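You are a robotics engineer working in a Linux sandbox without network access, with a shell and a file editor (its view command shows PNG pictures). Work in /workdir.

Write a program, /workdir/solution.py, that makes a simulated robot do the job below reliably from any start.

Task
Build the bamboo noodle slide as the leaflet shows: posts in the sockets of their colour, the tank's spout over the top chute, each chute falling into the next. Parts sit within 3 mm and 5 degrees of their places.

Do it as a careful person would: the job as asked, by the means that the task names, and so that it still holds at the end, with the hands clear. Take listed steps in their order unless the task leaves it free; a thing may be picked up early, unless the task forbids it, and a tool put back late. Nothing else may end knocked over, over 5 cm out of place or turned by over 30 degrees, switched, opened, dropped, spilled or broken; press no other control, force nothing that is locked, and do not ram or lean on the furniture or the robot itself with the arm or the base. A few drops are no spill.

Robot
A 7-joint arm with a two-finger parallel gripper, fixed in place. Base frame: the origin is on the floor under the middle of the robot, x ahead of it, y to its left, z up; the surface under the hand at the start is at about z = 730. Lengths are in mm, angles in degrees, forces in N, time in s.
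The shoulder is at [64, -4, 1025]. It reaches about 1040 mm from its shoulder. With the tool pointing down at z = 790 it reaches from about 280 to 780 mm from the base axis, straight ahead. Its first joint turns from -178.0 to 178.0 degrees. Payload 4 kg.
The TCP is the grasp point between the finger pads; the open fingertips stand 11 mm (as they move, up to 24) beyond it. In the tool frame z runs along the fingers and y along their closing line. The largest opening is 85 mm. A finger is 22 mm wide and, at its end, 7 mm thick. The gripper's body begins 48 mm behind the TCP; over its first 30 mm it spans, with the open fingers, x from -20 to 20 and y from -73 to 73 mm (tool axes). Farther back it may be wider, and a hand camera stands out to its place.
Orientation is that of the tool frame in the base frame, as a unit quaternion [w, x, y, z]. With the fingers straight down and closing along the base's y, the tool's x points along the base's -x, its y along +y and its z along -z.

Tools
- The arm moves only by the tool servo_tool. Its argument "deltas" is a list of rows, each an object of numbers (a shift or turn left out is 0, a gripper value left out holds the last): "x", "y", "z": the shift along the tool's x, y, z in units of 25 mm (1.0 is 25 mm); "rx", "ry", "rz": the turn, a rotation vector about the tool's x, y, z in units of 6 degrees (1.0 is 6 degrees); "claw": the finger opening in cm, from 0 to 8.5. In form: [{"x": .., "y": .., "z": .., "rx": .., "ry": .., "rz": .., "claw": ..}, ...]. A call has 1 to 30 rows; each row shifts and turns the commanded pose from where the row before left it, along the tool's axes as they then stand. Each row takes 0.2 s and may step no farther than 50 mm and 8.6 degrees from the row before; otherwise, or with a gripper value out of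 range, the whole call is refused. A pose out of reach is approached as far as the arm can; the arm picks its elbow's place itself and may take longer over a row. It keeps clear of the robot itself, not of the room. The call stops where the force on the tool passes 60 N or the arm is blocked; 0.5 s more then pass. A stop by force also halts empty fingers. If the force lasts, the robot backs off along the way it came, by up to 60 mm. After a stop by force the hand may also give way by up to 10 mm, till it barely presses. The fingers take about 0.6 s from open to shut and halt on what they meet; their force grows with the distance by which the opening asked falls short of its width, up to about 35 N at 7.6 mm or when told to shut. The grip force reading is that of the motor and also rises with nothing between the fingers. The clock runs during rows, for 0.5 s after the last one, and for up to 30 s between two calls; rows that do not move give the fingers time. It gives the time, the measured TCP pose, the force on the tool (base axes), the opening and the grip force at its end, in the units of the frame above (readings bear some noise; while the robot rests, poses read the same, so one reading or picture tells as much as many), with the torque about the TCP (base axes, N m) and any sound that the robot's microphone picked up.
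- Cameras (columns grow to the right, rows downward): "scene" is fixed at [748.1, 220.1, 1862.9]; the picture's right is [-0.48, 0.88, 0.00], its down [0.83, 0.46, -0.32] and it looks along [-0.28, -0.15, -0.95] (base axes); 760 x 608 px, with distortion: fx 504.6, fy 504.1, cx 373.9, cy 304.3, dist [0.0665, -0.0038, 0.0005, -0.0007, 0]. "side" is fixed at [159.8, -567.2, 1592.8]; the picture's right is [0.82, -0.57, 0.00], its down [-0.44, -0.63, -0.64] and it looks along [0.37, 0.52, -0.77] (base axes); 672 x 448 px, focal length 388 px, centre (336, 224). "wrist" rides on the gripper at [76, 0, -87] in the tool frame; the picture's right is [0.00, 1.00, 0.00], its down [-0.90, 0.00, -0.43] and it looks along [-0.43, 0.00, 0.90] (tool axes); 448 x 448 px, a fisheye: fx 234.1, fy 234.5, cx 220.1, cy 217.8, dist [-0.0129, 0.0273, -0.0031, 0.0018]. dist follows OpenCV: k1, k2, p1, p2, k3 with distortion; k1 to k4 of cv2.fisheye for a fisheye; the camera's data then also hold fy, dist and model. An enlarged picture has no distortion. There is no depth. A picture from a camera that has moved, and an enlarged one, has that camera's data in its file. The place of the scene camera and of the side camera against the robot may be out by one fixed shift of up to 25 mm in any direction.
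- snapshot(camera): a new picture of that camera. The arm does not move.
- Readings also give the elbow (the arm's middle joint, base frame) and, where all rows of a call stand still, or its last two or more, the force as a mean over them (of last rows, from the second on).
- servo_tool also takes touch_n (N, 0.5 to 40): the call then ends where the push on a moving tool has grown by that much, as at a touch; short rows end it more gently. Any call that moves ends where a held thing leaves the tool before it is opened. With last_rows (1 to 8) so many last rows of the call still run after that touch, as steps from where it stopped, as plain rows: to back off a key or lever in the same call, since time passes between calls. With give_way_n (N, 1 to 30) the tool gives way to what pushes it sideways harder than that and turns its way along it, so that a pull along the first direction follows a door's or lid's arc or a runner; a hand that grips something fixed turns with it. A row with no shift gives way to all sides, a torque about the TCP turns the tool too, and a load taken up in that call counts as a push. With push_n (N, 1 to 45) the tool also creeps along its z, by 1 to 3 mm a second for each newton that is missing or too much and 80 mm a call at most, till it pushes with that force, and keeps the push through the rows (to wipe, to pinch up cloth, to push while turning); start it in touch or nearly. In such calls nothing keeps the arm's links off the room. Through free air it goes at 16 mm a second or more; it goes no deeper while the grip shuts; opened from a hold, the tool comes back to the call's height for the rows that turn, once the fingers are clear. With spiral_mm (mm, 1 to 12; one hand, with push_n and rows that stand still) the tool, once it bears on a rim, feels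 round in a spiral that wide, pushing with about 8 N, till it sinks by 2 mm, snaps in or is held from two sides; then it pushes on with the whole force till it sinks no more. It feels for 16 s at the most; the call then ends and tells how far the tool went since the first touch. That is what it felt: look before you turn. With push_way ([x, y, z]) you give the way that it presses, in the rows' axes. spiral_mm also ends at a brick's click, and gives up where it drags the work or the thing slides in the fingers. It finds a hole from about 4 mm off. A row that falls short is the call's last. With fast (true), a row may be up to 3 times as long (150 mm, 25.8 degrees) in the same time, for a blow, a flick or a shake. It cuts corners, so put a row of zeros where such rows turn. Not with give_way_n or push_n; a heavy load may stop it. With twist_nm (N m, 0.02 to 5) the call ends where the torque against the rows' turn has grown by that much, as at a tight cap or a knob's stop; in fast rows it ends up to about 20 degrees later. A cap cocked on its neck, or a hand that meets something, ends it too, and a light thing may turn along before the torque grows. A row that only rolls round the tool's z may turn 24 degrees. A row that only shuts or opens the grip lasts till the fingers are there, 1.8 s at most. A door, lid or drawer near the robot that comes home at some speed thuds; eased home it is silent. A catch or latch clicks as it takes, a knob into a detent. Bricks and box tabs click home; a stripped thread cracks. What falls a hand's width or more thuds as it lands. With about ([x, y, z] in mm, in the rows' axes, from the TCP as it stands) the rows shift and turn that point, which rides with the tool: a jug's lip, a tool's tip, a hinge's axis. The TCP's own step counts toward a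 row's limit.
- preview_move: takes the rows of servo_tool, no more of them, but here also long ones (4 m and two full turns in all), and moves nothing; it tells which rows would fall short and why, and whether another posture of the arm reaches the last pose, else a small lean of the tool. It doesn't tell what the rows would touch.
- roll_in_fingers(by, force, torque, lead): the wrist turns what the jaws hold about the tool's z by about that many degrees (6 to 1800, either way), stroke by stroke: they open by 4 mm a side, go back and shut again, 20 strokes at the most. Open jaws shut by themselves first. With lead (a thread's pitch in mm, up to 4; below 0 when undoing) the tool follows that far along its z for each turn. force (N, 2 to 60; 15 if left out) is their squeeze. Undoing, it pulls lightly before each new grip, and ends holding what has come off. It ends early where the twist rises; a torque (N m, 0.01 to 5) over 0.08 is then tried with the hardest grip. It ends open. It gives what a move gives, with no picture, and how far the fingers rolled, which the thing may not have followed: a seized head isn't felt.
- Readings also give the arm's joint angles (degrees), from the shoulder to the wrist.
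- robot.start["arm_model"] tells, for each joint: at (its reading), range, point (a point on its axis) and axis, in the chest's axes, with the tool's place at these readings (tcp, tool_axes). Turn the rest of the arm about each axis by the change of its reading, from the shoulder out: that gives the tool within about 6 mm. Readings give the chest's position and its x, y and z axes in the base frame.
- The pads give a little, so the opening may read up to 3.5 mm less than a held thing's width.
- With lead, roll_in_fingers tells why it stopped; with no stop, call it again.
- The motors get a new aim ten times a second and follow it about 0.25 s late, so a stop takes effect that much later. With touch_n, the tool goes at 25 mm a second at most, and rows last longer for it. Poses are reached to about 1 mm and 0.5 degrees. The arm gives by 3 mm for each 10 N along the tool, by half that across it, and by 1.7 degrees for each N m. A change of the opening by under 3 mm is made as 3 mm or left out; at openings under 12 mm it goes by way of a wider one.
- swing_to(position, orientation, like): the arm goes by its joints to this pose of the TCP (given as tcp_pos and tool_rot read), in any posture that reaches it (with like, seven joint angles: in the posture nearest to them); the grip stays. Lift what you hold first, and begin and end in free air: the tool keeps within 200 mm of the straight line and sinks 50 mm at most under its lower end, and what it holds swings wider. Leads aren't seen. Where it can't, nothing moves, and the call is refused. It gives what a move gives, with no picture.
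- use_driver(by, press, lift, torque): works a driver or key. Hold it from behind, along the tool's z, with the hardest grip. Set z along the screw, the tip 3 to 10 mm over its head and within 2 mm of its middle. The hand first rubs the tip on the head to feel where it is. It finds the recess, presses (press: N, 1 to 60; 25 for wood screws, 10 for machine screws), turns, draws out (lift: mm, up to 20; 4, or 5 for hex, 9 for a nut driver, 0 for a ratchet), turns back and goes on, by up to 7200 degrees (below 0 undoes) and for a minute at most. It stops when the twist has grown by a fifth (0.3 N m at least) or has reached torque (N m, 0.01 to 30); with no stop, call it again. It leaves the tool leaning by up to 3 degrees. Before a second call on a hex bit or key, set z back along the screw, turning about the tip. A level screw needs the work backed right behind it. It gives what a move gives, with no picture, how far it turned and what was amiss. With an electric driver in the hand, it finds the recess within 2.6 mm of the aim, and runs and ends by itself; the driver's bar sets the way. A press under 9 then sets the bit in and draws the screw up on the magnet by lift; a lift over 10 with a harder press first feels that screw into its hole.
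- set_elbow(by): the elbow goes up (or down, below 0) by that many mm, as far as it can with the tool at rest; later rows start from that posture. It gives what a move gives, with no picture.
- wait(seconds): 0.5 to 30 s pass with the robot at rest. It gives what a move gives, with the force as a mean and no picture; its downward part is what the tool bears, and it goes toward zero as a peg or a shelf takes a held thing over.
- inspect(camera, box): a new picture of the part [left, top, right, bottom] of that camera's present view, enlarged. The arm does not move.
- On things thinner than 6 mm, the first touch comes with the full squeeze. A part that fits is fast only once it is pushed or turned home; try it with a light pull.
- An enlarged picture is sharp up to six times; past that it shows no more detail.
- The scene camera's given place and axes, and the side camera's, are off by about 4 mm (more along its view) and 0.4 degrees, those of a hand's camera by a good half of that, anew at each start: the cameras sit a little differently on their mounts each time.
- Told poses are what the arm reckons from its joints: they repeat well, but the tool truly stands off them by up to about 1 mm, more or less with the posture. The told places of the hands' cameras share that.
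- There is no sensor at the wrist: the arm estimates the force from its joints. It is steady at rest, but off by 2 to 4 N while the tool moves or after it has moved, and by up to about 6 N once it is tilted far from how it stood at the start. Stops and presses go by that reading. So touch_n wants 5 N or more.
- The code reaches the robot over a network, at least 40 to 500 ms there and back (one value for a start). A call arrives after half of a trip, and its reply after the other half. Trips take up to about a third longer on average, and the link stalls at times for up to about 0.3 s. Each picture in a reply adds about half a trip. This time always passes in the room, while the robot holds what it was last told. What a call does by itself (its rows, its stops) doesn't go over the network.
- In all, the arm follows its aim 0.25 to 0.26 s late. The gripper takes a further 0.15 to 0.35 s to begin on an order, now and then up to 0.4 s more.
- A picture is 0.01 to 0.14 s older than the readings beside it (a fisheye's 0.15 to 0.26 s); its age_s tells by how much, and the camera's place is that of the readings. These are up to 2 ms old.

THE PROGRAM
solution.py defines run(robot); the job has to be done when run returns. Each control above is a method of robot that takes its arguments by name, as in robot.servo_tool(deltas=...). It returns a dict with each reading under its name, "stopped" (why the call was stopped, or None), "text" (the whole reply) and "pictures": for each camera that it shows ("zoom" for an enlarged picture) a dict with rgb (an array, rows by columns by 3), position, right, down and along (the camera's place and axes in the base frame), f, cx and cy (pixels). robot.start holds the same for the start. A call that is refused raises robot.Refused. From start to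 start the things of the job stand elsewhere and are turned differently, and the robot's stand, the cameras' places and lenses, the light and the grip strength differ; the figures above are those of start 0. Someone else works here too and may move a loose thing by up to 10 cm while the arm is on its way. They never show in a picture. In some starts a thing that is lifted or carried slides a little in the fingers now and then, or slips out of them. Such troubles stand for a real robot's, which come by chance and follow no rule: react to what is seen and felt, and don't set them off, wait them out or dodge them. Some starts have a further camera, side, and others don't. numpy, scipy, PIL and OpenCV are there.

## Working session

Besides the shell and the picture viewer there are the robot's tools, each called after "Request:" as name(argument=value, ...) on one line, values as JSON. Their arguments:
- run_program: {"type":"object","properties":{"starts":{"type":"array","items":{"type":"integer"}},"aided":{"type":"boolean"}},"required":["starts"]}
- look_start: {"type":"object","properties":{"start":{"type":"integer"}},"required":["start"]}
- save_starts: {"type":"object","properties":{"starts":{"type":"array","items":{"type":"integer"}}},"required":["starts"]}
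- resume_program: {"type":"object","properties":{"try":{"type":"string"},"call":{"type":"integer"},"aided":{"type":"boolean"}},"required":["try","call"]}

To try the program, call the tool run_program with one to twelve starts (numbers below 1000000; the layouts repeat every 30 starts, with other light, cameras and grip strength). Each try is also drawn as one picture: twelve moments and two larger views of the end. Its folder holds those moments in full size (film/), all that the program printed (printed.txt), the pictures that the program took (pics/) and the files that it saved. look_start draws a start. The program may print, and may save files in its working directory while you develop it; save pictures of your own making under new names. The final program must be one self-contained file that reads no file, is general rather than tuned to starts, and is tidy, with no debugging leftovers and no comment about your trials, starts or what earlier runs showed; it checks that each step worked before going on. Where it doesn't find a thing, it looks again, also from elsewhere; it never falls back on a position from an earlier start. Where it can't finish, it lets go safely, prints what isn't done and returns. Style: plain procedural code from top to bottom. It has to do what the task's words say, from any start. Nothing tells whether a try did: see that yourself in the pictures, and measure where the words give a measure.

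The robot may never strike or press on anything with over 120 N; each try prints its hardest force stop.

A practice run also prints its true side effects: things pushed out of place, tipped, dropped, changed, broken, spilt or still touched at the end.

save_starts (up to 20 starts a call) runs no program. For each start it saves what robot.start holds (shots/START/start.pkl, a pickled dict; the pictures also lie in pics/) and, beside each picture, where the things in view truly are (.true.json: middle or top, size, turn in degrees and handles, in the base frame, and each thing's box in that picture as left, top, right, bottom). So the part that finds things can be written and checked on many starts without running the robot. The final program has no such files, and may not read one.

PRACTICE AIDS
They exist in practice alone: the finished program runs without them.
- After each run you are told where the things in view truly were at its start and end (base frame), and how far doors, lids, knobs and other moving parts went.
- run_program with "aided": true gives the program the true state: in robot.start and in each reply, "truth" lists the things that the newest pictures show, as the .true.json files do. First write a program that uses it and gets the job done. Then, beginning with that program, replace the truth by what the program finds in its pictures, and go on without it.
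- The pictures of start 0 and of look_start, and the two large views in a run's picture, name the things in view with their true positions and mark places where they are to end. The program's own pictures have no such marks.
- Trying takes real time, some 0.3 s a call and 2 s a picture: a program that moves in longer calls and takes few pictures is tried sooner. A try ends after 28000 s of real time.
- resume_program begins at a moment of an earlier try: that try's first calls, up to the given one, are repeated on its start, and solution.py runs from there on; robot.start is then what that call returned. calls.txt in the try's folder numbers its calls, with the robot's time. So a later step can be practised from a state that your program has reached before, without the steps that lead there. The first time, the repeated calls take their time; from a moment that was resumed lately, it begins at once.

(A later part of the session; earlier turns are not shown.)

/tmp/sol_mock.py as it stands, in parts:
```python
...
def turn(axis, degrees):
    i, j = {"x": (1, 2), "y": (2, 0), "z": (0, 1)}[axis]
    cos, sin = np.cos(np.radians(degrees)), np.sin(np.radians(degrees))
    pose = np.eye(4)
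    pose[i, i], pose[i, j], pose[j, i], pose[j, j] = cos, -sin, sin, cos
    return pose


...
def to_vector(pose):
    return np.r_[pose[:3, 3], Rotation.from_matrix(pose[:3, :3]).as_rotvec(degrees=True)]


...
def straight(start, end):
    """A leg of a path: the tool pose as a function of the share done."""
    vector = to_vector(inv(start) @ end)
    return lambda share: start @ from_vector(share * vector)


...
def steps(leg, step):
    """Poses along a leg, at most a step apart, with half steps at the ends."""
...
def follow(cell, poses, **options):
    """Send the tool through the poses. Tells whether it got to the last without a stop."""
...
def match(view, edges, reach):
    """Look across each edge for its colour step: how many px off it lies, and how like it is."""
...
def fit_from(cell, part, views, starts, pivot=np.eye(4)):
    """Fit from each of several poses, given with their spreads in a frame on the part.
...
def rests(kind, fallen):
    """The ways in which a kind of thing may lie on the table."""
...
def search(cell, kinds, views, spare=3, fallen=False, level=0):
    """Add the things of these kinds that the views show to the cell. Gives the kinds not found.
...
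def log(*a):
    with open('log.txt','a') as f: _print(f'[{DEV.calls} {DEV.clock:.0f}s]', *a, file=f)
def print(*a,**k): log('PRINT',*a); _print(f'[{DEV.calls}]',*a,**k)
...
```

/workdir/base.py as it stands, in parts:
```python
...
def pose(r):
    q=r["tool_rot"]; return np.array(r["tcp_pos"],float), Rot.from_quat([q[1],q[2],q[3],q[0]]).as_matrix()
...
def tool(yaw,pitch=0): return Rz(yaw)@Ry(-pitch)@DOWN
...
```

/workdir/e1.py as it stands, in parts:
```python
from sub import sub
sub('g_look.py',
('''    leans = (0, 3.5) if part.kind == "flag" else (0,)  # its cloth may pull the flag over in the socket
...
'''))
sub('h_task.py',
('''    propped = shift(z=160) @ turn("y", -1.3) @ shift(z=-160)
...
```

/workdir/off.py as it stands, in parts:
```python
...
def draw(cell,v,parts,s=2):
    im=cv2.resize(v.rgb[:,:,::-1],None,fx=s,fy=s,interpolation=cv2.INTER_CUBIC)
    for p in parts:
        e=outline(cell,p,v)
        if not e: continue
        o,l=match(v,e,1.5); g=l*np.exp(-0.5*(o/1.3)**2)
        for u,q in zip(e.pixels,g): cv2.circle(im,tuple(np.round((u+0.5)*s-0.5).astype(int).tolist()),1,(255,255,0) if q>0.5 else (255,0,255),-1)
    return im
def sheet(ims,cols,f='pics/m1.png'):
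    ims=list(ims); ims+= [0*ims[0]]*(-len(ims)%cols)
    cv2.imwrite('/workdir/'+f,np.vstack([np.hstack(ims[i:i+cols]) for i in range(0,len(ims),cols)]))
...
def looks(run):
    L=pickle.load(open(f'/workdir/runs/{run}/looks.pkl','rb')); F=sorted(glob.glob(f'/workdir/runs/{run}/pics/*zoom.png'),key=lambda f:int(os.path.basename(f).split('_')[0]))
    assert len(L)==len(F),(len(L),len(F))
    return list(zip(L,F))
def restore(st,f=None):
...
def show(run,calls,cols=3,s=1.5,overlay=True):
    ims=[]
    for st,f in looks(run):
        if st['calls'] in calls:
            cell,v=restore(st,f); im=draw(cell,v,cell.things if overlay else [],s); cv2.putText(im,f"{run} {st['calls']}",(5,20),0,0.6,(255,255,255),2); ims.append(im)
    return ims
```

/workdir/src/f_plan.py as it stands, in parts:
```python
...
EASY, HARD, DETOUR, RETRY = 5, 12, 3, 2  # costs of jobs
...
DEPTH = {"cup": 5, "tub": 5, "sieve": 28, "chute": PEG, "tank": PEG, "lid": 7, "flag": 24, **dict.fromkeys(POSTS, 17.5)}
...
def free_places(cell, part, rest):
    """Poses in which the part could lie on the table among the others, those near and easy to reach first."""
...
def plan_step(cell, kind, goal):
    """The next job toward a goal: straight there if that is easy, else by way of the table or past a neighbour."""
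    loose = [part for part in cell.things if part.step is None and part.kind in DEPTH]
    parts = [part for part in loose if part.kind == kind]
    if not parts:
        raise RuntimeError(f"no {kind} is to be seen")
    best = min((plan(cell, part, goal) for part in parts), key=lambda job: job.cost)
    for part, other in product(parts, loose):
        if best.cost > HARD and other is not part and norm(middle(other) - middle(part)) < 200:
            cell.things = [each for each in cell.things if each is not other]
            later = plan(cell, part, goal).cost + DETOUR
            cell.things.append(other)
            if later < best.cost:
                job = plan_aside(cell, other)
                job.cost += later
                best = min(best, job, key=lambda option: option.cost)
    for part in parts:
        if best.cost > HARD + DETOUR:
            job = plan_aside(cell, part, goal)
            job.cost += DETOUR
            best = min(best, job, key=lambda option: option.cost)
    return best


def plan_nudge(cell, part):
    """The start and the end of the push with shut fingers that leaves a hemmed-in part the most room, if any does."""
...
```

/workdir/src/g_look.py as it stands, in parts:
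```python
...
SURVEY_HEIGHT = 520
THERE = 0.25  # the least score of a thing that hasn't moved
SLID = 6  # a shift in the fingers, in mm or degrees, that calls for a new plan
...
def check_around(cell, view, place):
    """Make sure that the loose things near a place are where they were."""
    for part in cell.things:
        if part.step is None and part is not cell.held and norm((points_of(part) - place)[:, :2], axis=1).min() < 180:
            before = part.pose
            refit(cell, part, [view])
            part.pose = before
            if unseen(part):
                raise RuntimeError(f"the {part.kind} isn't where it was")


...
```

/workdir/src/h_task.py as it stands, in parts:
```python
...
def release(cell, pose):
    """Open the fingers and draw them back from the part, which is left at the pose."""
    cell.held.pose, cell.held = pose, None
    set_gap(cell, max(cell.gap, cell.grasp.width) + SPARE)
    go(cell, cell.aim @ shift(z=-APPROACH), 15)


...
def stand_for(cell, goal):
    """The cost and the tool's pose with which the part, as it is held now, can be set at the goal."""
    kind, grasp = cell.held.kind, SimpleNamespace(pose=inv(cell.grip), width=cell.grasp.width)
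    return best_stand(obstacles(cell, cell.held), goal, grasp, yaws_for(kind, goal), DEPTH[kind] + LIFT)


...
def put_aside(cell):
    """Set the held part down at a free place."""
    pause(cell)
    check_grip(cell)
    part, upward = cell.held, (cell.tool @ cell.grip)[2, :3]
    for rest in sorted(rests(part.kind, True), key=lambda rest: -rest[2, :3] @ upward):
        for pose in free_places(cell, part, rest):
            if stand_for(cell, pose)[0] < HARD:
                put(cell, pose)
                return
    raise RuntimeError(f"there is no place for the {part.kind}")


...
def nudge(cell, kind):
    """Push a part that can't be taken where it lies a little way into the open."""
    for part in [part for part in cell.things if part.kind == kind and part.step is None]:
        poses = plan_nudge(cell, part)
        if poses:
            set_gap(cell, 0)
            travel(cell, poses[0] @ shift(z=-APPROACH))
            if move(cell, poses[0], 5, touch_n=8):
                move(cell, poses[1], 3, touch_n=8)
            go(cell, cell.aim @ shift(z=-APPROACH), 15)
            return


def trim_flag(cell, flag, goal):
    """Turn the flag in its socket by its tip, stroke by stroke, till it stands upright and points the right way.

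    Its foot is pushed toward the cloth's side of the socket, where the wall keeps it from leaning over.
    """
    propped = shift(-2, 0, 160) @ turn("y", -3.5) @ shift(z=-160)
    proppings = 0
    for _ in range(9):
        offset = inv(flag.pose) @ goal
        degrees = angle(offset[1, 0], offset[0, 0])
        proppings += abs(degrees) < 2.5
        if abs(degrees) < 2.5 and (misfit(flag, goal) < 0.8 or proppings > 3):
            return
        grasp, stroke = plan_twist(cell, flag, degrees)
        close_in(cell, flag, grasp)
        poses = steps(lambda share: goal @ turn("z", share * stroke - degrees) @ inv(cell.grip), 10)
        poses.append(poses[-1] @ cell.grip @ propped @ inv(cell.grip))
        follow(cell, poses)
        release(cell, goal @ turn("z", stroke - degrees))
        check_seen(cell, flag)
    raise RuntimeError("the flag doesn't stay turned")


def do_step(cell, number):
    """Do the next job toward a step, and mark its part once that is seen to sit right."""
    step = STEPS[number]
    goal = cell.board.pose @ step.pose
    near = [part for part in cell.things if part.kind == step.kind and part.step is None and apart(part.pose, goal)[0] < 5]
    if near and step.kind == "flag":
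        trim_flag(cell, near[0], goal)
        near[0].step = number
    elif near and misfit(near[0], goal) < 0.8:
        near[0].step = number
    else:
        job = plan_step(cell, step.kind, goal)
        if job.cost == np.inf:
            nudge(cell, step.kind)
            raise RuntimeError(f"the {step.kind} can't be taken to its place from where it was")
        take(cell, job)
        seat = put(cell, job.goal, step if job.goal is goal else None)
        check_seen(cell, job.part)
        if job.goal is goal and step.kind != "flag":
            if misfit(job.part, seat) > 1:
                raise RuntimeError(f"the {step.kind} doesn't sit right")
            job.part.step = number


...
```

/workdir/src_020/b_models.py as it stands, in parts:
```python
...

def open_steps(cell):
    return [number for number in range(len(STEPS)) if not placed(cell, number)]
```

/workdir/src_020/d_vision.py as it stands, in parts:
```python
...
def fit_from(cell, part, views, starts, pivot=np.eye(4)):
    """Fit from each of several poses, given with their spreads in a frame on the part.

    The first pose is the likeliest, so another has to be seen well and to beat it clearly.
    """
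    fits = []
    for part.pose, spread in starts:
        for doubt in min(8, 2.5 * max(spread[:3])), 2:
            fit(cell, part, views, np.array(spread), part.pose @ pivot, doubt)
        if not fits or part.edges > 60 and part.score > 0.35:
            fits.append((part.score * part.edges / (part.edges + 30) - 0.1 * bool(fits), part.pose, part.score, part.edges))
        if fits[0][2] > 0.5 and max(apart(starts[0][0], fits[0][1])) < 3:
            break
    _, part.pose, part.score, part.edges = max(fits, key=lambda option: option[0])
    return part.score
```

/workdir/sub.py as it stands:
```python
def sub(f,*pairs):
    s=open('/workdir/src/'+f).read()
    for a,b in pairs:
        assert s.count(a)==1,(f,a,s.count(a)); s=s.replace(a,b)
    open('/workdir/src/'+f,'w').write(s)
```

View /workdir/pics/m1.png

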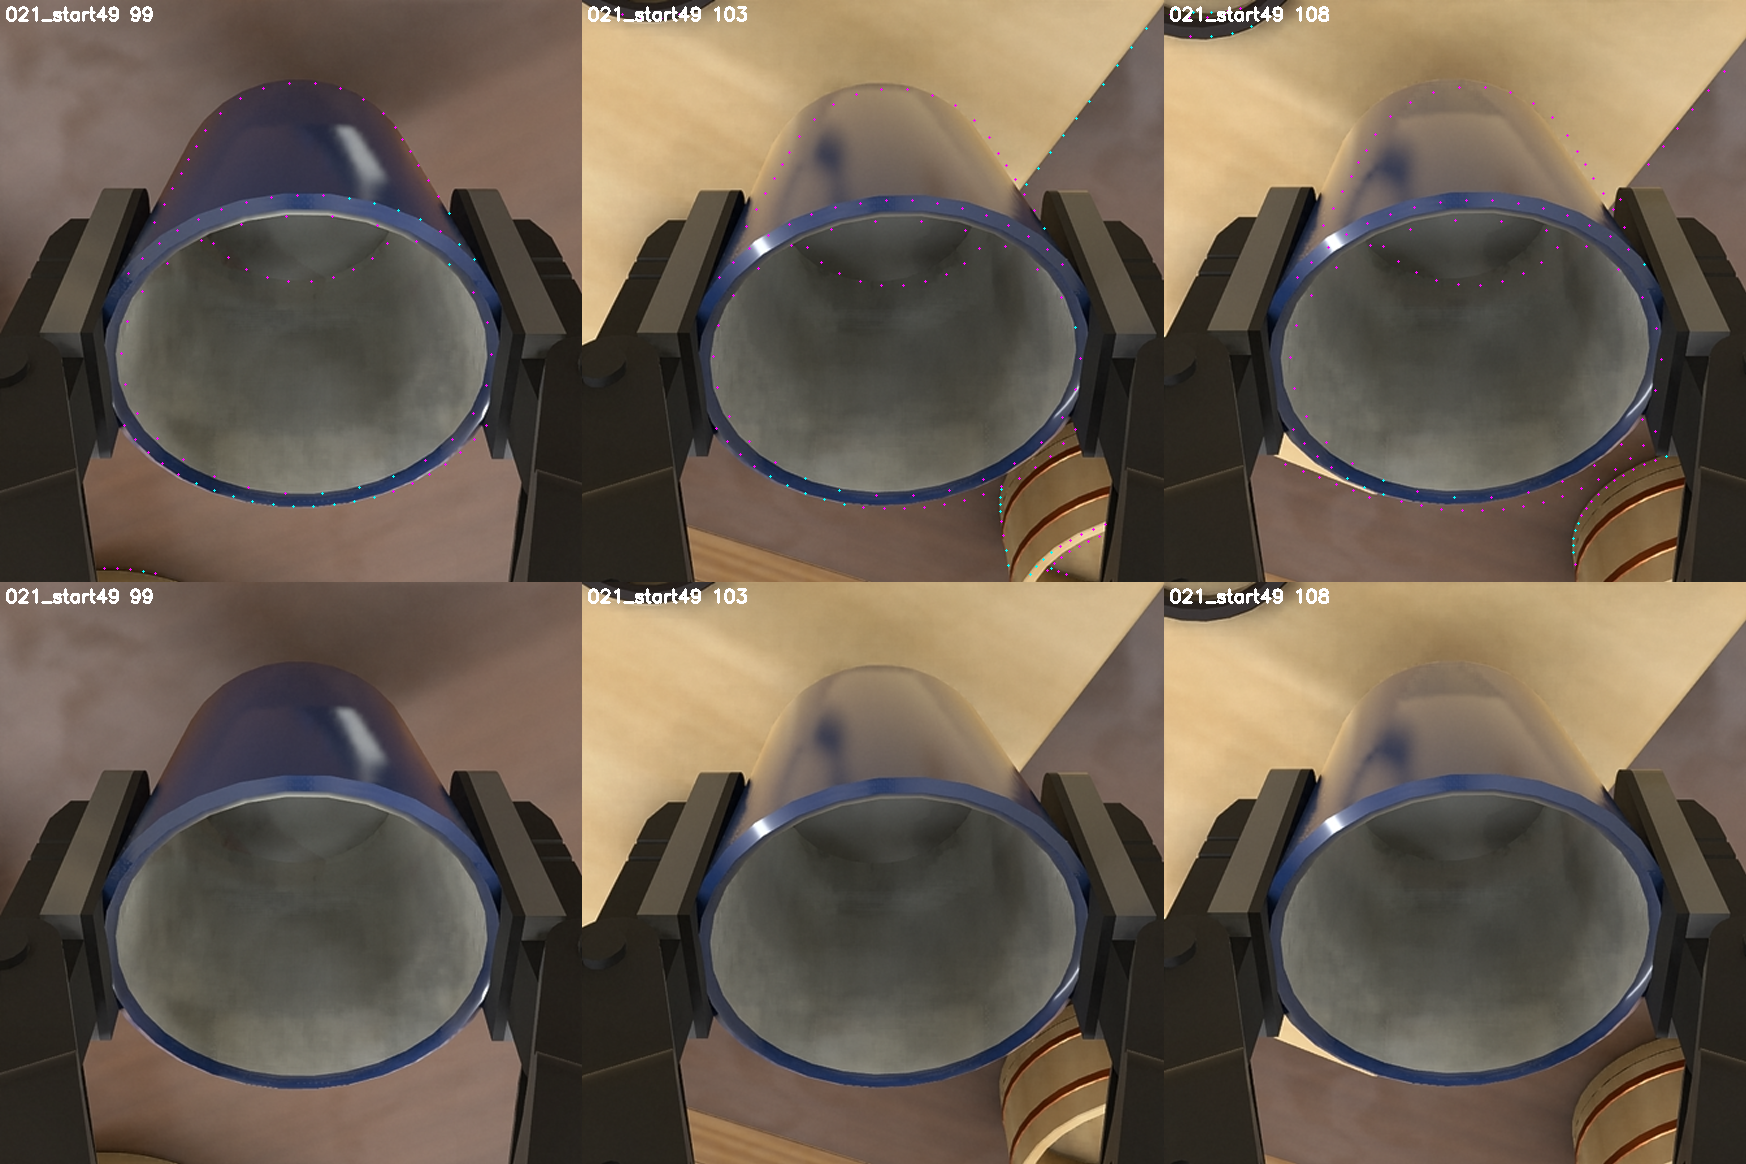

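```bash
cd /workdir; cat > t_scores.py <<'E'
import glob,re,sys,collections,numpy as np
S=collections.defaultdict(list)
for f in sorted(glob.glob(f'runs/{sys.argv[1]}_start*/log.txt')):
    L=open(f).read().splitlines(); run=f.split('/')[1][9:]
    for i,l in enumerate(L):
        m=re.match(r'\[(\d+) \d+s\]\s+fits? (\w+) ([\d.]+) n(\d+)',l)
        if not m: continue
        nxt=L[i+1] if i+1<len(L) else ''
        tag='held' if ' slip ' in nxt else 'placed' if 'misfit' in nxt else 'other'
        if int(m[4])>30: S[m[2],tag].append((float(m[3]),run,int(m[1]),int(m[4])))
for k in sorted(S,key=lambda k:k[::-1]):
    v=sorted(S[k]); print(k,len(v),'med',v[len(v)//2][0],' '.join(f'{a}@{r}:{c}' for a,r,c,n in v[:6]))
E
python t_scores.py 021
```

```text
('blue', 'held') 76 med 0.53 0.35@1:665 0.36@1:660 0.41@14:565 0.43@14:602 0.43@45:471 0.45@14:570
('chute', 'held') 116 med 0.75 0.46@1:726 0.51@17:544 0.57@3:328 0.58@17:549 0.6@14:639 0.62@14:644
('cup', 'held') 77 med 0.45 0.19@49:103 0.19@49:108 0.26@49:113 0.28@49:118 0.32@13:71 0.34@45:71
('flag', 'held') 46 med 0.62 0.22@1:928 0.23@48:729 0.25@14:746 0.29@49:867 0.33@45:702 0.34@45:707
('lid', 'held') 36 med 0.56 0.44@7:638 0.45@7:633 0.5@14:716 0.51@17:669 0.51@48:662 0.52@14:711
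('red', 'held') 71 med 0.53 0.41@3:254 0.42@46:292 0.42@5:212 0.43@46:257 0.43@46:287 0.44@14:298
('sieve', 'held') 36 med 0.72 0.63@14:185 0.64@14:180 0.64@45:181 0.64@45:186 0.64@48:180 0.65@14:190
('tank', 'held') 37 med 0.46 0.32@49:796 0.4@14:675 0.4@14:680 0.41@5:569 0.42@3:643 0.42@38:569
('tub', 'held') 36 med 0.58 0.45@1:146 0.46@14:150 0.49@14:145 0.5@3:185 0.5@45:148 0.52@1:141
('white', 'held') 41 med 0.52 0.3@14:532 0.3@14:537 0.34@48:484 0.37@48:479 0.44@1:539 0.45@1:534
('yellow', 'held') 80 med 0.51 0.4@14:457 0.41@17:371 0.41@7:350 0.42@3:429 0.42@45:331 0.43@38:323
('blue', 'other') 185 med 0.66 0.36@17:239 0.37@1:674 0.39@48:598 0.41@1:826 0.41@17:551 0.41@3:614
('board', 'other') 598 med 0.65 0.29@45:704 0.39@14:646 0.43@5:539 0.44@14:116 0.44@38:536 0.45@48:697
('chute', 'other') 216 med 0.89 0.46@1:555 0.51@14:586 0.55@49:212 0.62@17:146 0.64@49:710 0.65@38:340
('cup', 'other') 64 med 0.58 0.02@46:130 0.03@46:97 0.43@14:58 0.43@7:56 0.44@17:93 0.45@7:56
('flag', 'other') 225 med 0.75 0.31@7:718 0.36@14:783 0.55@14:767 0.55@17:754 0.55@3:735 0.55@46:721
('leaflet', 'other') 90 med 0.8 0.22@13:673 0.52@46:668 0.54@13:56 0.54@38:91 0.56@45:509 0.57@45:56
('lid', 'other') 86 med 0.83 0.02@45:644 0.68@14:371 0.69@3:92 0.69@48:57 0.7@13:603 0.73@49:161
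('red', 'other') 104 med 0.69 0.01@14:243 0.02@13:237 0.02@14:209 0.02@48:238 0.03@13:204 0.03@48:204
('sieve', 'other') 73 med 0.84 0.56@7:109 0.69@14:111 0.74@13:110 0.75@3:73 0.75@48:73 0.76@1:72
('tank', 'other') 85 med 0.64 0.38@7:640 0.44@14:130 0.44@48:668 0.45@17:671 0.46@14:718 0.47@49:839
('tub', 'other') 60 med 0.72 0.05@3:130 0.05@3:162 0.49@13:186 0.49@7:185 0.5@3:223 0.5@5:188
('white', 'other') 93 med 0.67 0.37@14:682 0.4@1:863 0.45@17:636 0.46@45:587 0.49@46:618 0.49@5:581
('yellow', 'other') 154 med 0.65 0.3@14:502 0.37@1:450 0.37@38:400 0.41@17:408 0.42@14:284 0.46@3:472
('blue', 'placed') 26 med 0.56 0.47@14:581 0.48@45:487 0.49@17:490 0.5@48:533 0.5@49:705 0.51@3:552
('chute', 'placed') 92 med 0.84 0.72@14:828 0.72@17:560 0.76@17:825 0.78@1:1010 0.79@1:601 0.79@1:800
('cup', 'placed') 78 med 0.55 0.42@14:828 0.44@14:243 0.44@14:243 0.44@14:437 0.46@14:437 0.48@14:828
('flag', 'placed') 37 med 0.62 0.53@14:795 0.57@17:766 0.57@5:782 0.58@17:779 0.58@17:792 0.58@48:791
('lid', 'placed') 26 med 0.71 0.54@14:828 0.59@17:825 0.65@48:677 0.67@5:782 0.69@13:706 0.69@14:727
('red', 'placed') 26 med 0.58 0.52@1:317 0.52@14:279 0.52@5:232 0.53@17:234 0.54@1:231 0.54@14:314
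('sieve', 'placed') 37 med 0.61 0.53@1:1010 0.53@14:243 0.54@3:796 0.55@1:516 0.55@14:437 0.55@14:828
('tank', 'placed') 23 med 0.58 0.41@7:615 0.47@14:691 0.49@3:659 0.5@13:634 0.5@17:645 0.5@46:627
('tub', 'placed') 12 med 0.64 0.57@7:158 0.58@5:160 0.59@3:196 0.6@14:163 0.61@45:159 0.61@48:158
('white', 'placed') 15 med 0.5 0.45@17:454 0.46@7:471 0.47@38:445 0.47@45:450 0.49@3:516 0.49@5:445
('yellow', 'placed') 25 med 0.47 0.41@14:473 0.42@14:385 0.43@1:388 0.43@3:445 0.45@7:401 0.46@17:344
```

```bash
cd /workdir; python - <<'E'
from off import *
ims=[]
for st,f in looks('021_start49'):
    if st['calls'] in (99,103,108):
        cell,v=restore(st,f); p=cell.held
        for sp in (1.2, 0.6, 1.2, 1.5, 1.2, 0.2),(1.2,1.2,1.2,1.5,1.2,0.2):
            p.pose=cell.tool@cell.grip; P=p.pose
            fit_from(cell,p,[v],[(P,sp)],cell.grasp.hinge); print(st['calls'],p.score,to_vector(inv(P@cell.grasp.hinge)@p.pose@cell.grasp.hinge), to_vector(cell.mount))
        ims.append(draw(cell,v,[p],1.5))
sheet(ims,3)
E
grep -h -E "fits? \w+ 0\.(1[2-9]|2[0-6]) n([3-9][0-9]|[0-9]{3,})" runs/020_start*/log.txt runs/018_start*/log.txt | cut -c1-120 | head -40
```

```text
99 0.4816968097240834 [ 0.26 -0.69  0.44  0.08 -0.12  0.02] [-1.27  0.44  0.43  0.07 -0.06 -0.25]
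99 0.4846918598631123 [ 0.29 -0.7   0.46  0.05 -0.1   0.03] [-1.27  0.44  0.43  0.07 -0.06 -0.25]
103 0.23205716997693523 [-0.25 -0.31  0.92 -0.01 -0.6   0.03] [-1.27  0.44  0.43  0.07 -0.06 -0.25]
103 0.3374738110761631 [-0.24 -1.63  0.48  0.05  0.4   0.04] [-1.27  0.44  0.43  0.07 -0.06 -0.25]
108 0.19217936892993914 [-0.59 -0.57  0.94 -0.02 -0.33 -0.01] [-1.27  0.44  0.43  0.07 -0.06 -0.25]
108 0.32023878840831904 [-0.53 -2.47  0.86 -0.04  0.14  0.03] [-1.27  0.44  0.43  0.07 -0.06 -0.25]
[1299 2444s]    fits tank 0.25 n152 d [-0.51  0.08 -0.08  0.11  0.23 -0.2 ] at [344.39 411.4  980.37]
[1909 4303s]    fits flag 0.23 n47 d [-0.27 -0.43  0.42 -0.01 -0.06 -0.03] at [ 578.83  261.36 1089.04]
[774 1331s]    fit board 0.25 n191 d [ 0.39  1.4   0.11 -0.    0.    0.02] at [524.87 -17.68 730.12]
[2103 3872s]    fits flag 0.26 n46 d [-0.72 -0.02  0.16 -0.08 -0.04 -0.05] at [ 484.89   59.42 1020.15]
[2108 3879s]    fits flag 0.26 n44 d [-0.85  0.04 -0.24  0.12  0.04 -0.05] at [485.51  60.31 809.08]
[1186 2058s]    fits tank 0.24 n202 d [ 0.17  0.41 -0.18  0.   -0.17 -0.15] at [ 716.12  265.06 1066.43]
[1191 2066s]    fits tank 0.25 n201 d [-0.22  0.24 -0.13 -0.02 -0.23 -0.09] at [715.16 264.04 996.62]
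[1312 2278s]    fits flag 0.26 n49 d [-0.06 -0.34 -0.53  0.19  0.08  0.05] at [ 620.37  262.25 1088.82]
[1891 3886s]    fits flag 0.24 n49 d [-0.49 -0.32  0.33  0.   -0.03 -0.01] at [ 563.61  254.63 1053.92]
[973 1815s]    fit chute 0.26 n360 d [ 1.97  5.39 -0.   -0.    0.   -7.12] at [664.32 390.47 747.52]
[1057 2012s]    fit chute 0.23 n320 d [ 6.01 -1.48  0.   -0.    0.   -7.39] at [666.63 419.27 747.52]
[811 1331s]    fits flag 0.18 n42 d [-0.35 -0.64 -0.07  0.14  0.09 -0.13] at [ 487.5   229.15 1089.03]
[649 1244s]    fits flag 0.21 n45 d [-0.37 -0.44  0.05  0.04  0.   -0.  ] at [ 517.42  257.01 1088.98]
[714 1106s]    fits flag 0.22 n48 d [-0.05  0.04 -0.17  0.03  0.12 -0.01] at [ 574.46  273.88 1089.16]
[716 1268s]    fits tank 0.26 n182 d [-0.36 -0.23 -1.01 -0.13  0.42 -0.05] at [ 354.26 -232.84  763.77]
[754 1351s]    fits tank 0.24 n182 d [-0.16  1.11 -1.02  0.51  0.48 -0.6 ] at [491.41 146.63 995.6 ]
[763 1375s]    fits tank 0.26 n183 d [ 0.04 -0.48 -0.42 -0.3   0.23 -0.52] at [402.24 357.3  789.57]
[822 1482s]    fits tank 0.26 n181 d [ 0.06  0.4  -0.31 -0.18 -0.11 -0.78] at [492.55 145.39 996.71]
[841 1522s]    fits tank 0.26 n182 d [ 0.09  0.22  0.04 -0.04  0.01  0.08] at [492.07 143.62 997.15]
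[854 1548s]    fits tank 0.26 n181 d [ 0.37  0.15  0.12 -0.02  0.04  0.09] at [492.78 143.35 996.27]
[763 1469s]    fits flag 0.22 n47 d [-0.28 -0.3   0.28  0.   -0.01 -0.02] at [ 602.87  254.54 1088.24]
[712 1300s]    fits flag 0.17 n41 d [-0.05 -0.87  0.06  0.05  0.05 -0.01] at [ 583.78  362.07 1123.82]
```

View /workdir/pics/m1.png

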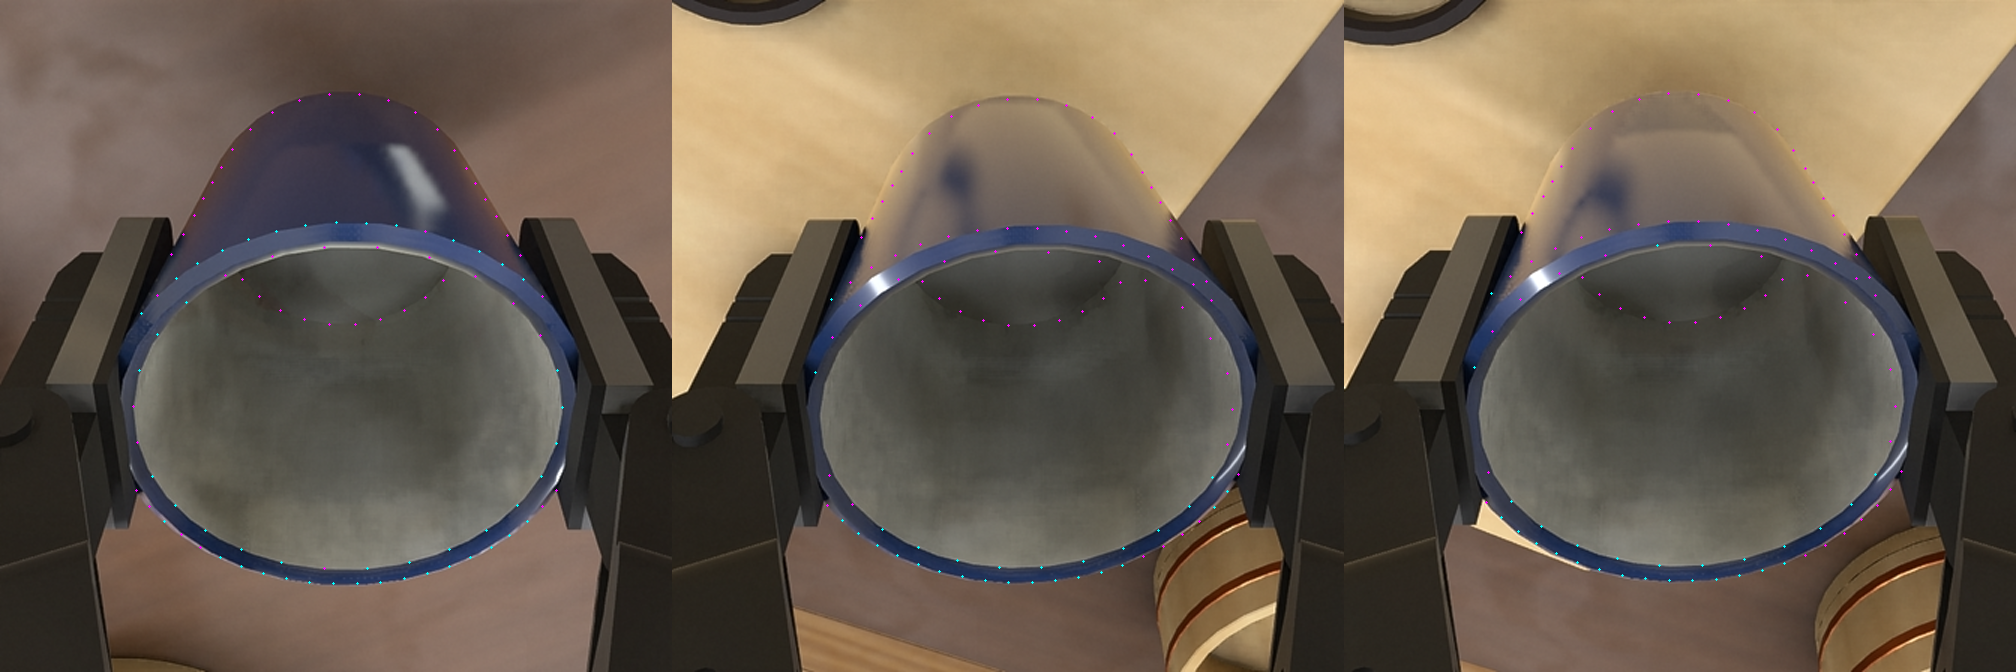

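```bash
cd /workdir; python - <<'E'
from off import *
ims=show('021_start45',(692,697,702),s=1.3)+show('021_start48',(729,),s=1.3)+show('021_start13',(673,),s=1.3)+show('021_start7',(718,),s=1.3)
sheet(ims,3)
E
```

```text
(no output)
```

View /workdir/pics/m1.png

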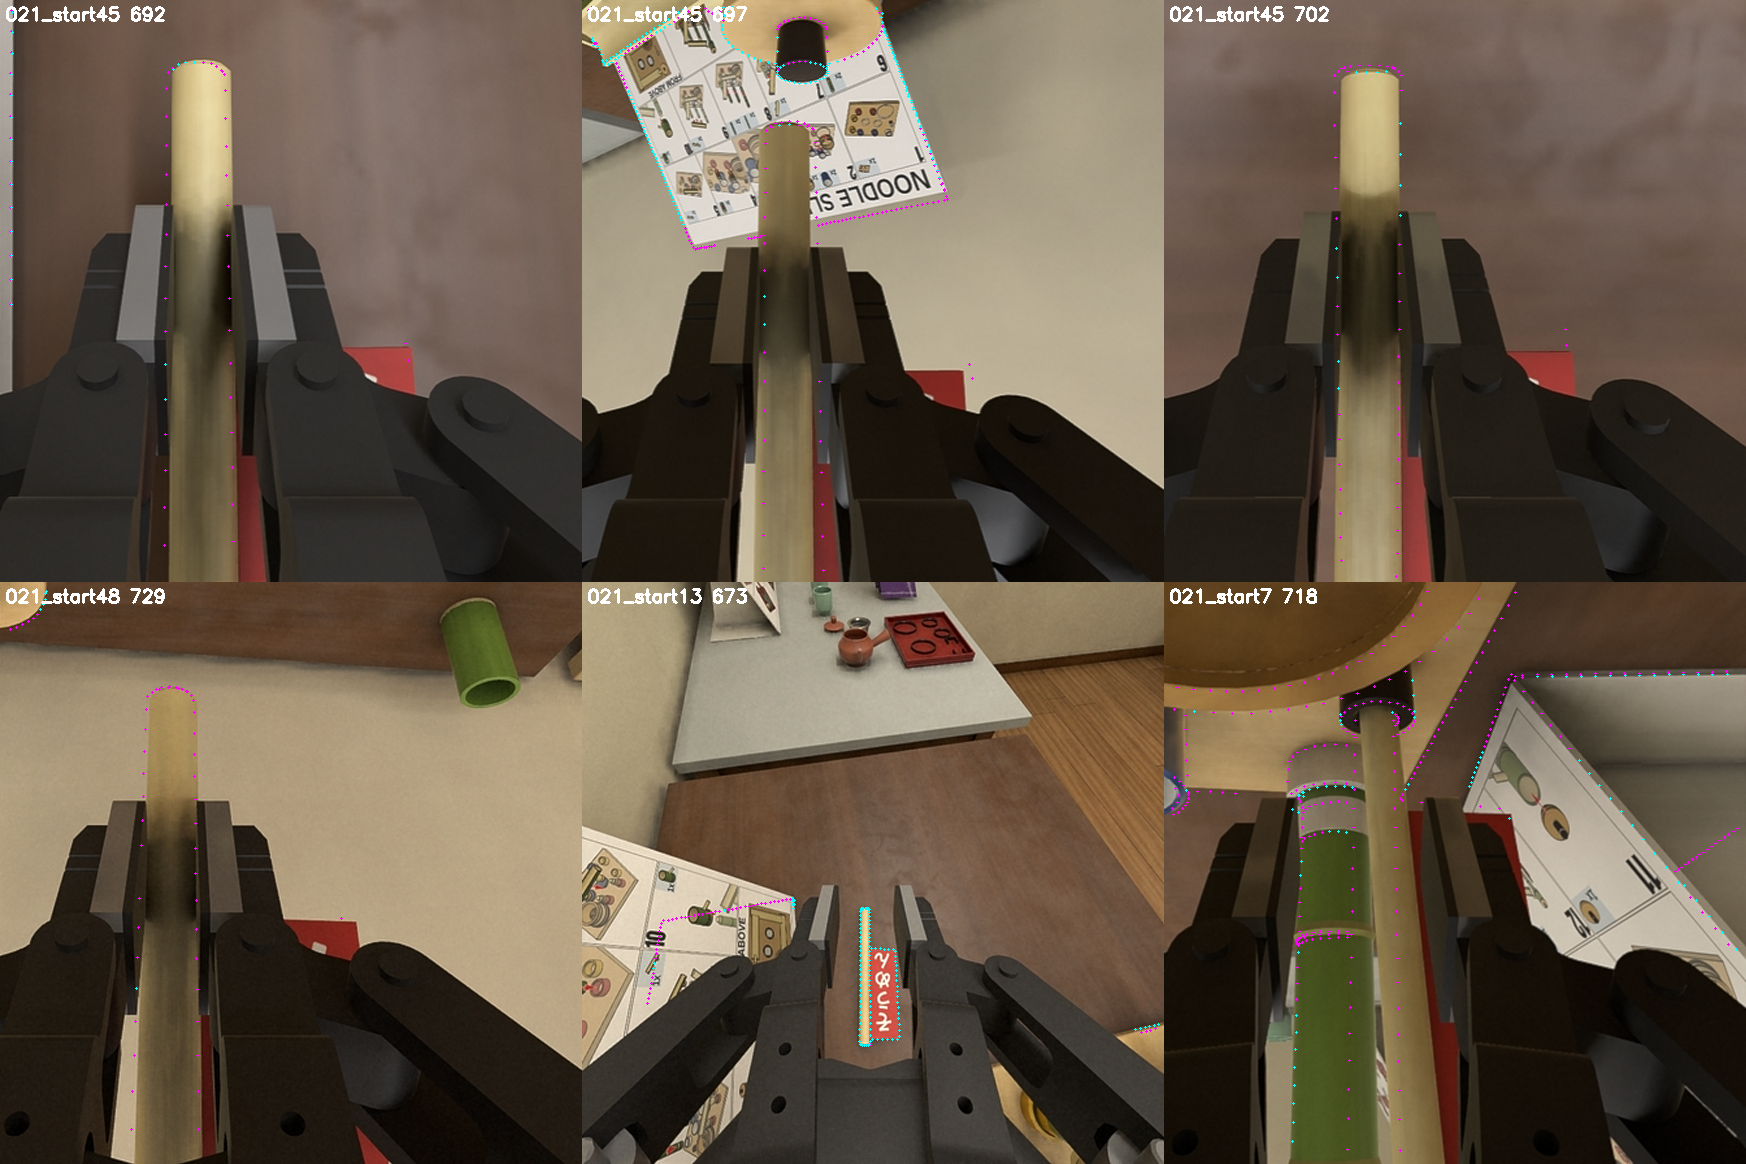

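```bash
cd /workdir; python - <<'E'
import glob,re
for f in sorted(glob.glob('runs/0[12][0178]_start*/log.txt')):
    L=open(f).read().splitlines()
    for i,l in enumerate(L):
        m=re.search(r'slip ([\d.]+) ',l)
        if m and float(m[1])>5: print(f[5:16],re.sub(r'\s+',' ',L[i-1].split(' d ')[0]),re.sub(r'\s+',' ',l.split(']',1)[1]))
E
grep -h -B1 " slip " runs/021_start1/log.txt | grep -o "fits [a-z]* [0-9.]* n[0-9]*" | awk '{print $2,$4}' | sort | uniq | awk '{a[$1]=a[$1]" "$2} END{for(k in a) print k,a[k]}'
```

```text
018_start0/ [311 520s] fits red 0.48 n93  slip 20.0 0.48 [-0.18 0.5 -3.77 -1.31 17.64] 29.5
018_start0/ [478 790s] fits yellow 0.65 n151  slip 7.9 0.65 [-7.8 -0.63 0.79 -3.96 -0.47] 29.5
018_start8/ [68 169s] fits cup 0.53 n114  slip 28.9 0.53 [-29.2 0.87 0.93 2.07 -1.04] 53.2
020_start17 [1858 3382s] fits chute 0.42 n165  slip 29.8 0.42 [12.65 -0.01 -2.48 9.83 28.23] 4.9
021_start1/ [475 783s] fits white 0.65 n220  slip 30.5 0.65 [-30.35 -0.61 -0.45 2.49 -0.1 ] 29.3
021_start1/ [760 1252s] fits chute 0.85 n236  slip 21.6 0.85 [ -4.13 -0.64 -20.87 -8. 0.66] 45.2
021_start45 [697 1225s] fits flag 0.40 n65  slip 27.7 0.4 [ 1.26 0.06 0.02 0.25 28.05] 12.0
sieve  n123 n124
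tub  n139 n140 n147
flag  n44 n45
chute  n159 n161 n163 n169 n171 n178 n182 n216 n220 n226 n228 n236 n238
tank  n162 n167
red  n108 n109
lid  n87 n89 n97
yellow  n151 n152
white  n203 n209 n214 n220
cup  n100 n101 n99
blue  n124 n133 n140 n141 n142 n143 n161 n166 n167
```

```bash
cd /workdir; python - <<'E'
from sub import sub
sub('h_task.py',('''        poses = steps(lambda share: goal @ turn("z", share * stroke - degrees) @ inv(cell.grip), 10)
        poses.append(poses[-1] @ cell.grip @ propped @ inv(cell.grip))
        follow(cell, poses)
        release(cell, goal @ turn("z", stroke - degrees))
''','''        turned = goal @ turn("z", stroke - degrees)
        for pose in turned, turned @ propped:
            leg = straight(cell.aim @ cell.grip, pose)
            follow(cell, steps(lambda share: leg(share) @ inv(cell.grip), 10))
        release(cell, turned)
'''),
('''    for rest in sorted(rests(part.kind, True), key=lambda rest: -rest[2, :3] @ upward):
        for pose in free_places(cell, part, rest):
            if stand_for(cell, pose)[0] < HARD:
''','''    for most, rest in product((HARD, np.inf), sorted(rests(part.kind, True), key=lambda rest: -rest[2, :3] @ upward)):
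        for pose in free_places(cell, part, rest):
            if stand_for(cell, pose)[0] < most:
'''))
sub('d_vision.py',('if not fits or part.edges > 60 and part.score > 0.35:','if not fits or part.score > 0.35 + 8 / (part.edges + 1):'))
sub('g_look.py',('THERE = 0.25','THERE = 0.18'),
('''    """Make sure that the loose things near a place are where they were."""
    for part in cell.things:
        if part.step is None and part is not cell.held and norm(''','''    """Make sure that the loose parts near a place are where they were."""
    for part in loose_parts(cell):
        if part is not cell.held and norm('''))
sub('b_models.py',('''def open_steps(cell):''','''def loose_parts(cell):
    return [part for part in cell.things if part.step is None and part.kind not in ("board", "leaflet")]


def open_steps(cell):'''))
sub('f_plan.py',('''    loose = [part for part in cell.things if part.step is None and part.kind in DEPTH]
''','''    loose = loose_parts(cell)
'''),('for part in cell.things if part.step is None and part.kind in DEPTH]','for part in loose_parts(cell)]'))
sub('h_task.py',('for part in [part for part in cell.things if part.kind == kind and part.step is None]:\n        poses = plan_nudge(cell, part)','for part in loose_parts(cell):\n        poses = part.kind == kind and plan_nudge(cell, part)'),
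('near = [part for part in cell.things if part.kind == step.kind and part.step is None and apart','near = [part for part in loose_parts(cell) if part.kind == step.kind and apart'))
E
grep -n "THERE" src/*.py; for s in 1 14 17 49; do python lg.py 021_start$s 0 2000 'PRINT|left the' | grep -B1 -A0 "slipped"; done; for s in 1 3 13 14 17 5 38 46 48 49 45; do echo -n "$s: "; grep -c SPIRAL runs/021_start$s/log.txt | tr '\n' ' '; grep twist runs/021_start$s/log.txt | awk '{printf "%s ",$4}'; grep misfit runs/021_start$s/log.txt | tail -1 | cut -c1-100; done
```

```text
src/g_look.py:5:THERE = 0.18  # the least score of a thing that hasn't moved
src/g_look.py:98:    if part.score < THERE:
src/g_look.py:105:    return part.score < THERE and part.edges > 30
src/g_look.py:196:        if part.edges < 80 or part.score > THERE and misfit(part, seat) < 1.5:
src/g_look.py:200:        elif part.score < THERE:
src/h_task.py:69:    elif cell.board.score < THERE:
src/h_task.py:78:            if support.score < THERE:
src/h_task.py:139:    if refit(cell, part, [look(cell, points_of(part))]) < THERE:
[283 494s] stop servo_tool stopped in row 3: the held thing left the tool; [1.4, -1.3, 0.9] [587.0, 481.2, 853.6]
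[284 495s] PRINT Looking again, since the chute has slipped out.
--
[567 926s] stop swing_to the held thing left the tool; the commanded pose [-0.1, -1.4, 2.0] [694.7, 250.9, 943.5]
[568 927s] PRINT Looking again, since the blue has slipped out.
[403 691s] stop swing_to the held thing left the tool; the commanded pose [0.2, -2.0, 1.9] [387.0, 378.2, 897.9]
[404 692s] PRINT Looking again, since the yellow has slipped out.
[576 943s] stop servo_tool stopped in row 5: the held thing left the tool; [0.1, -2.5, -0.9] [375.9, -453.1, 923.7]
[577 945s] PRINT Looking again, since the tank has slipped out.
[390 740s] stop swing_to the held thing left the tool; the commanded pose [0.5, -2.4, 0.1] [644.5, 242.7, 909.5]
[391 742s] PRINT Looking again, since the yellow has slipped out.
1: 0 106.2 36.1 [1010 1637s]   misfit 0.95 [-0.46  1.14 -0.27  0.66  2.35  0.09]
3: 0 151.2 80.0 [796 1575s]   misfit 0.69 [-0.36  0.51 -0.46  0.    1.68 -0.08]
13: 0 120.9 71.3 -0.2 [821 1458s]   misfit 0.82 [-1.47  0.65 -0.86  0.41  2.73  0.91]
14: 1 136.1 66.9 [828 1434s]   misfit 0.87 [-1.58 -0.15  0.1   0.19  2.98 -2.03]
17: 0 135.4 86.4 31.0 -0.6 -0.3 [825 1339s]   misfit 0.7 [-1.09 -0.36 -1.04  0.6   1.87  0.09]
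5: 0 150.7 100.7 31.2 -1.1 -0.8 -1.1 [782 1412s]   misfit 0.78 [-1.51 -0.54 -0.13 -0.63  2.74  0.4 ]
38: 0 151.0 151.0 81.8 10.7 -0.7 -0.8 -1.3 [825 1295s]   misfit 0.9 [-1.32 -0.02  0.03  0.36  2.84  0.12]
46: 0 151.1 80.9 10.8 -0.5 0.2 [808 1237s]   misfit 0.49 [-1.76  0.78  0.09  0.57  2.01  0.66]
48: 0 92.9 22.6 -0.4 -0.3 0.1 [850 1352s]   misfit 0.94 [-0.8  -0.72 -0.61 -0.52  2.57  0.33]
49: 4 150.3 80.1 0.3 [965 1836s]   misfit 0.82 [-0.58  0.17  0.03 -0.23  2.14  0.38]
45: 1 152.5 102.3 40.1 [864 1496s]   misfit 0.62 [-0.78 -0.75 -0.98  0.19  1.54 -0.24]
```

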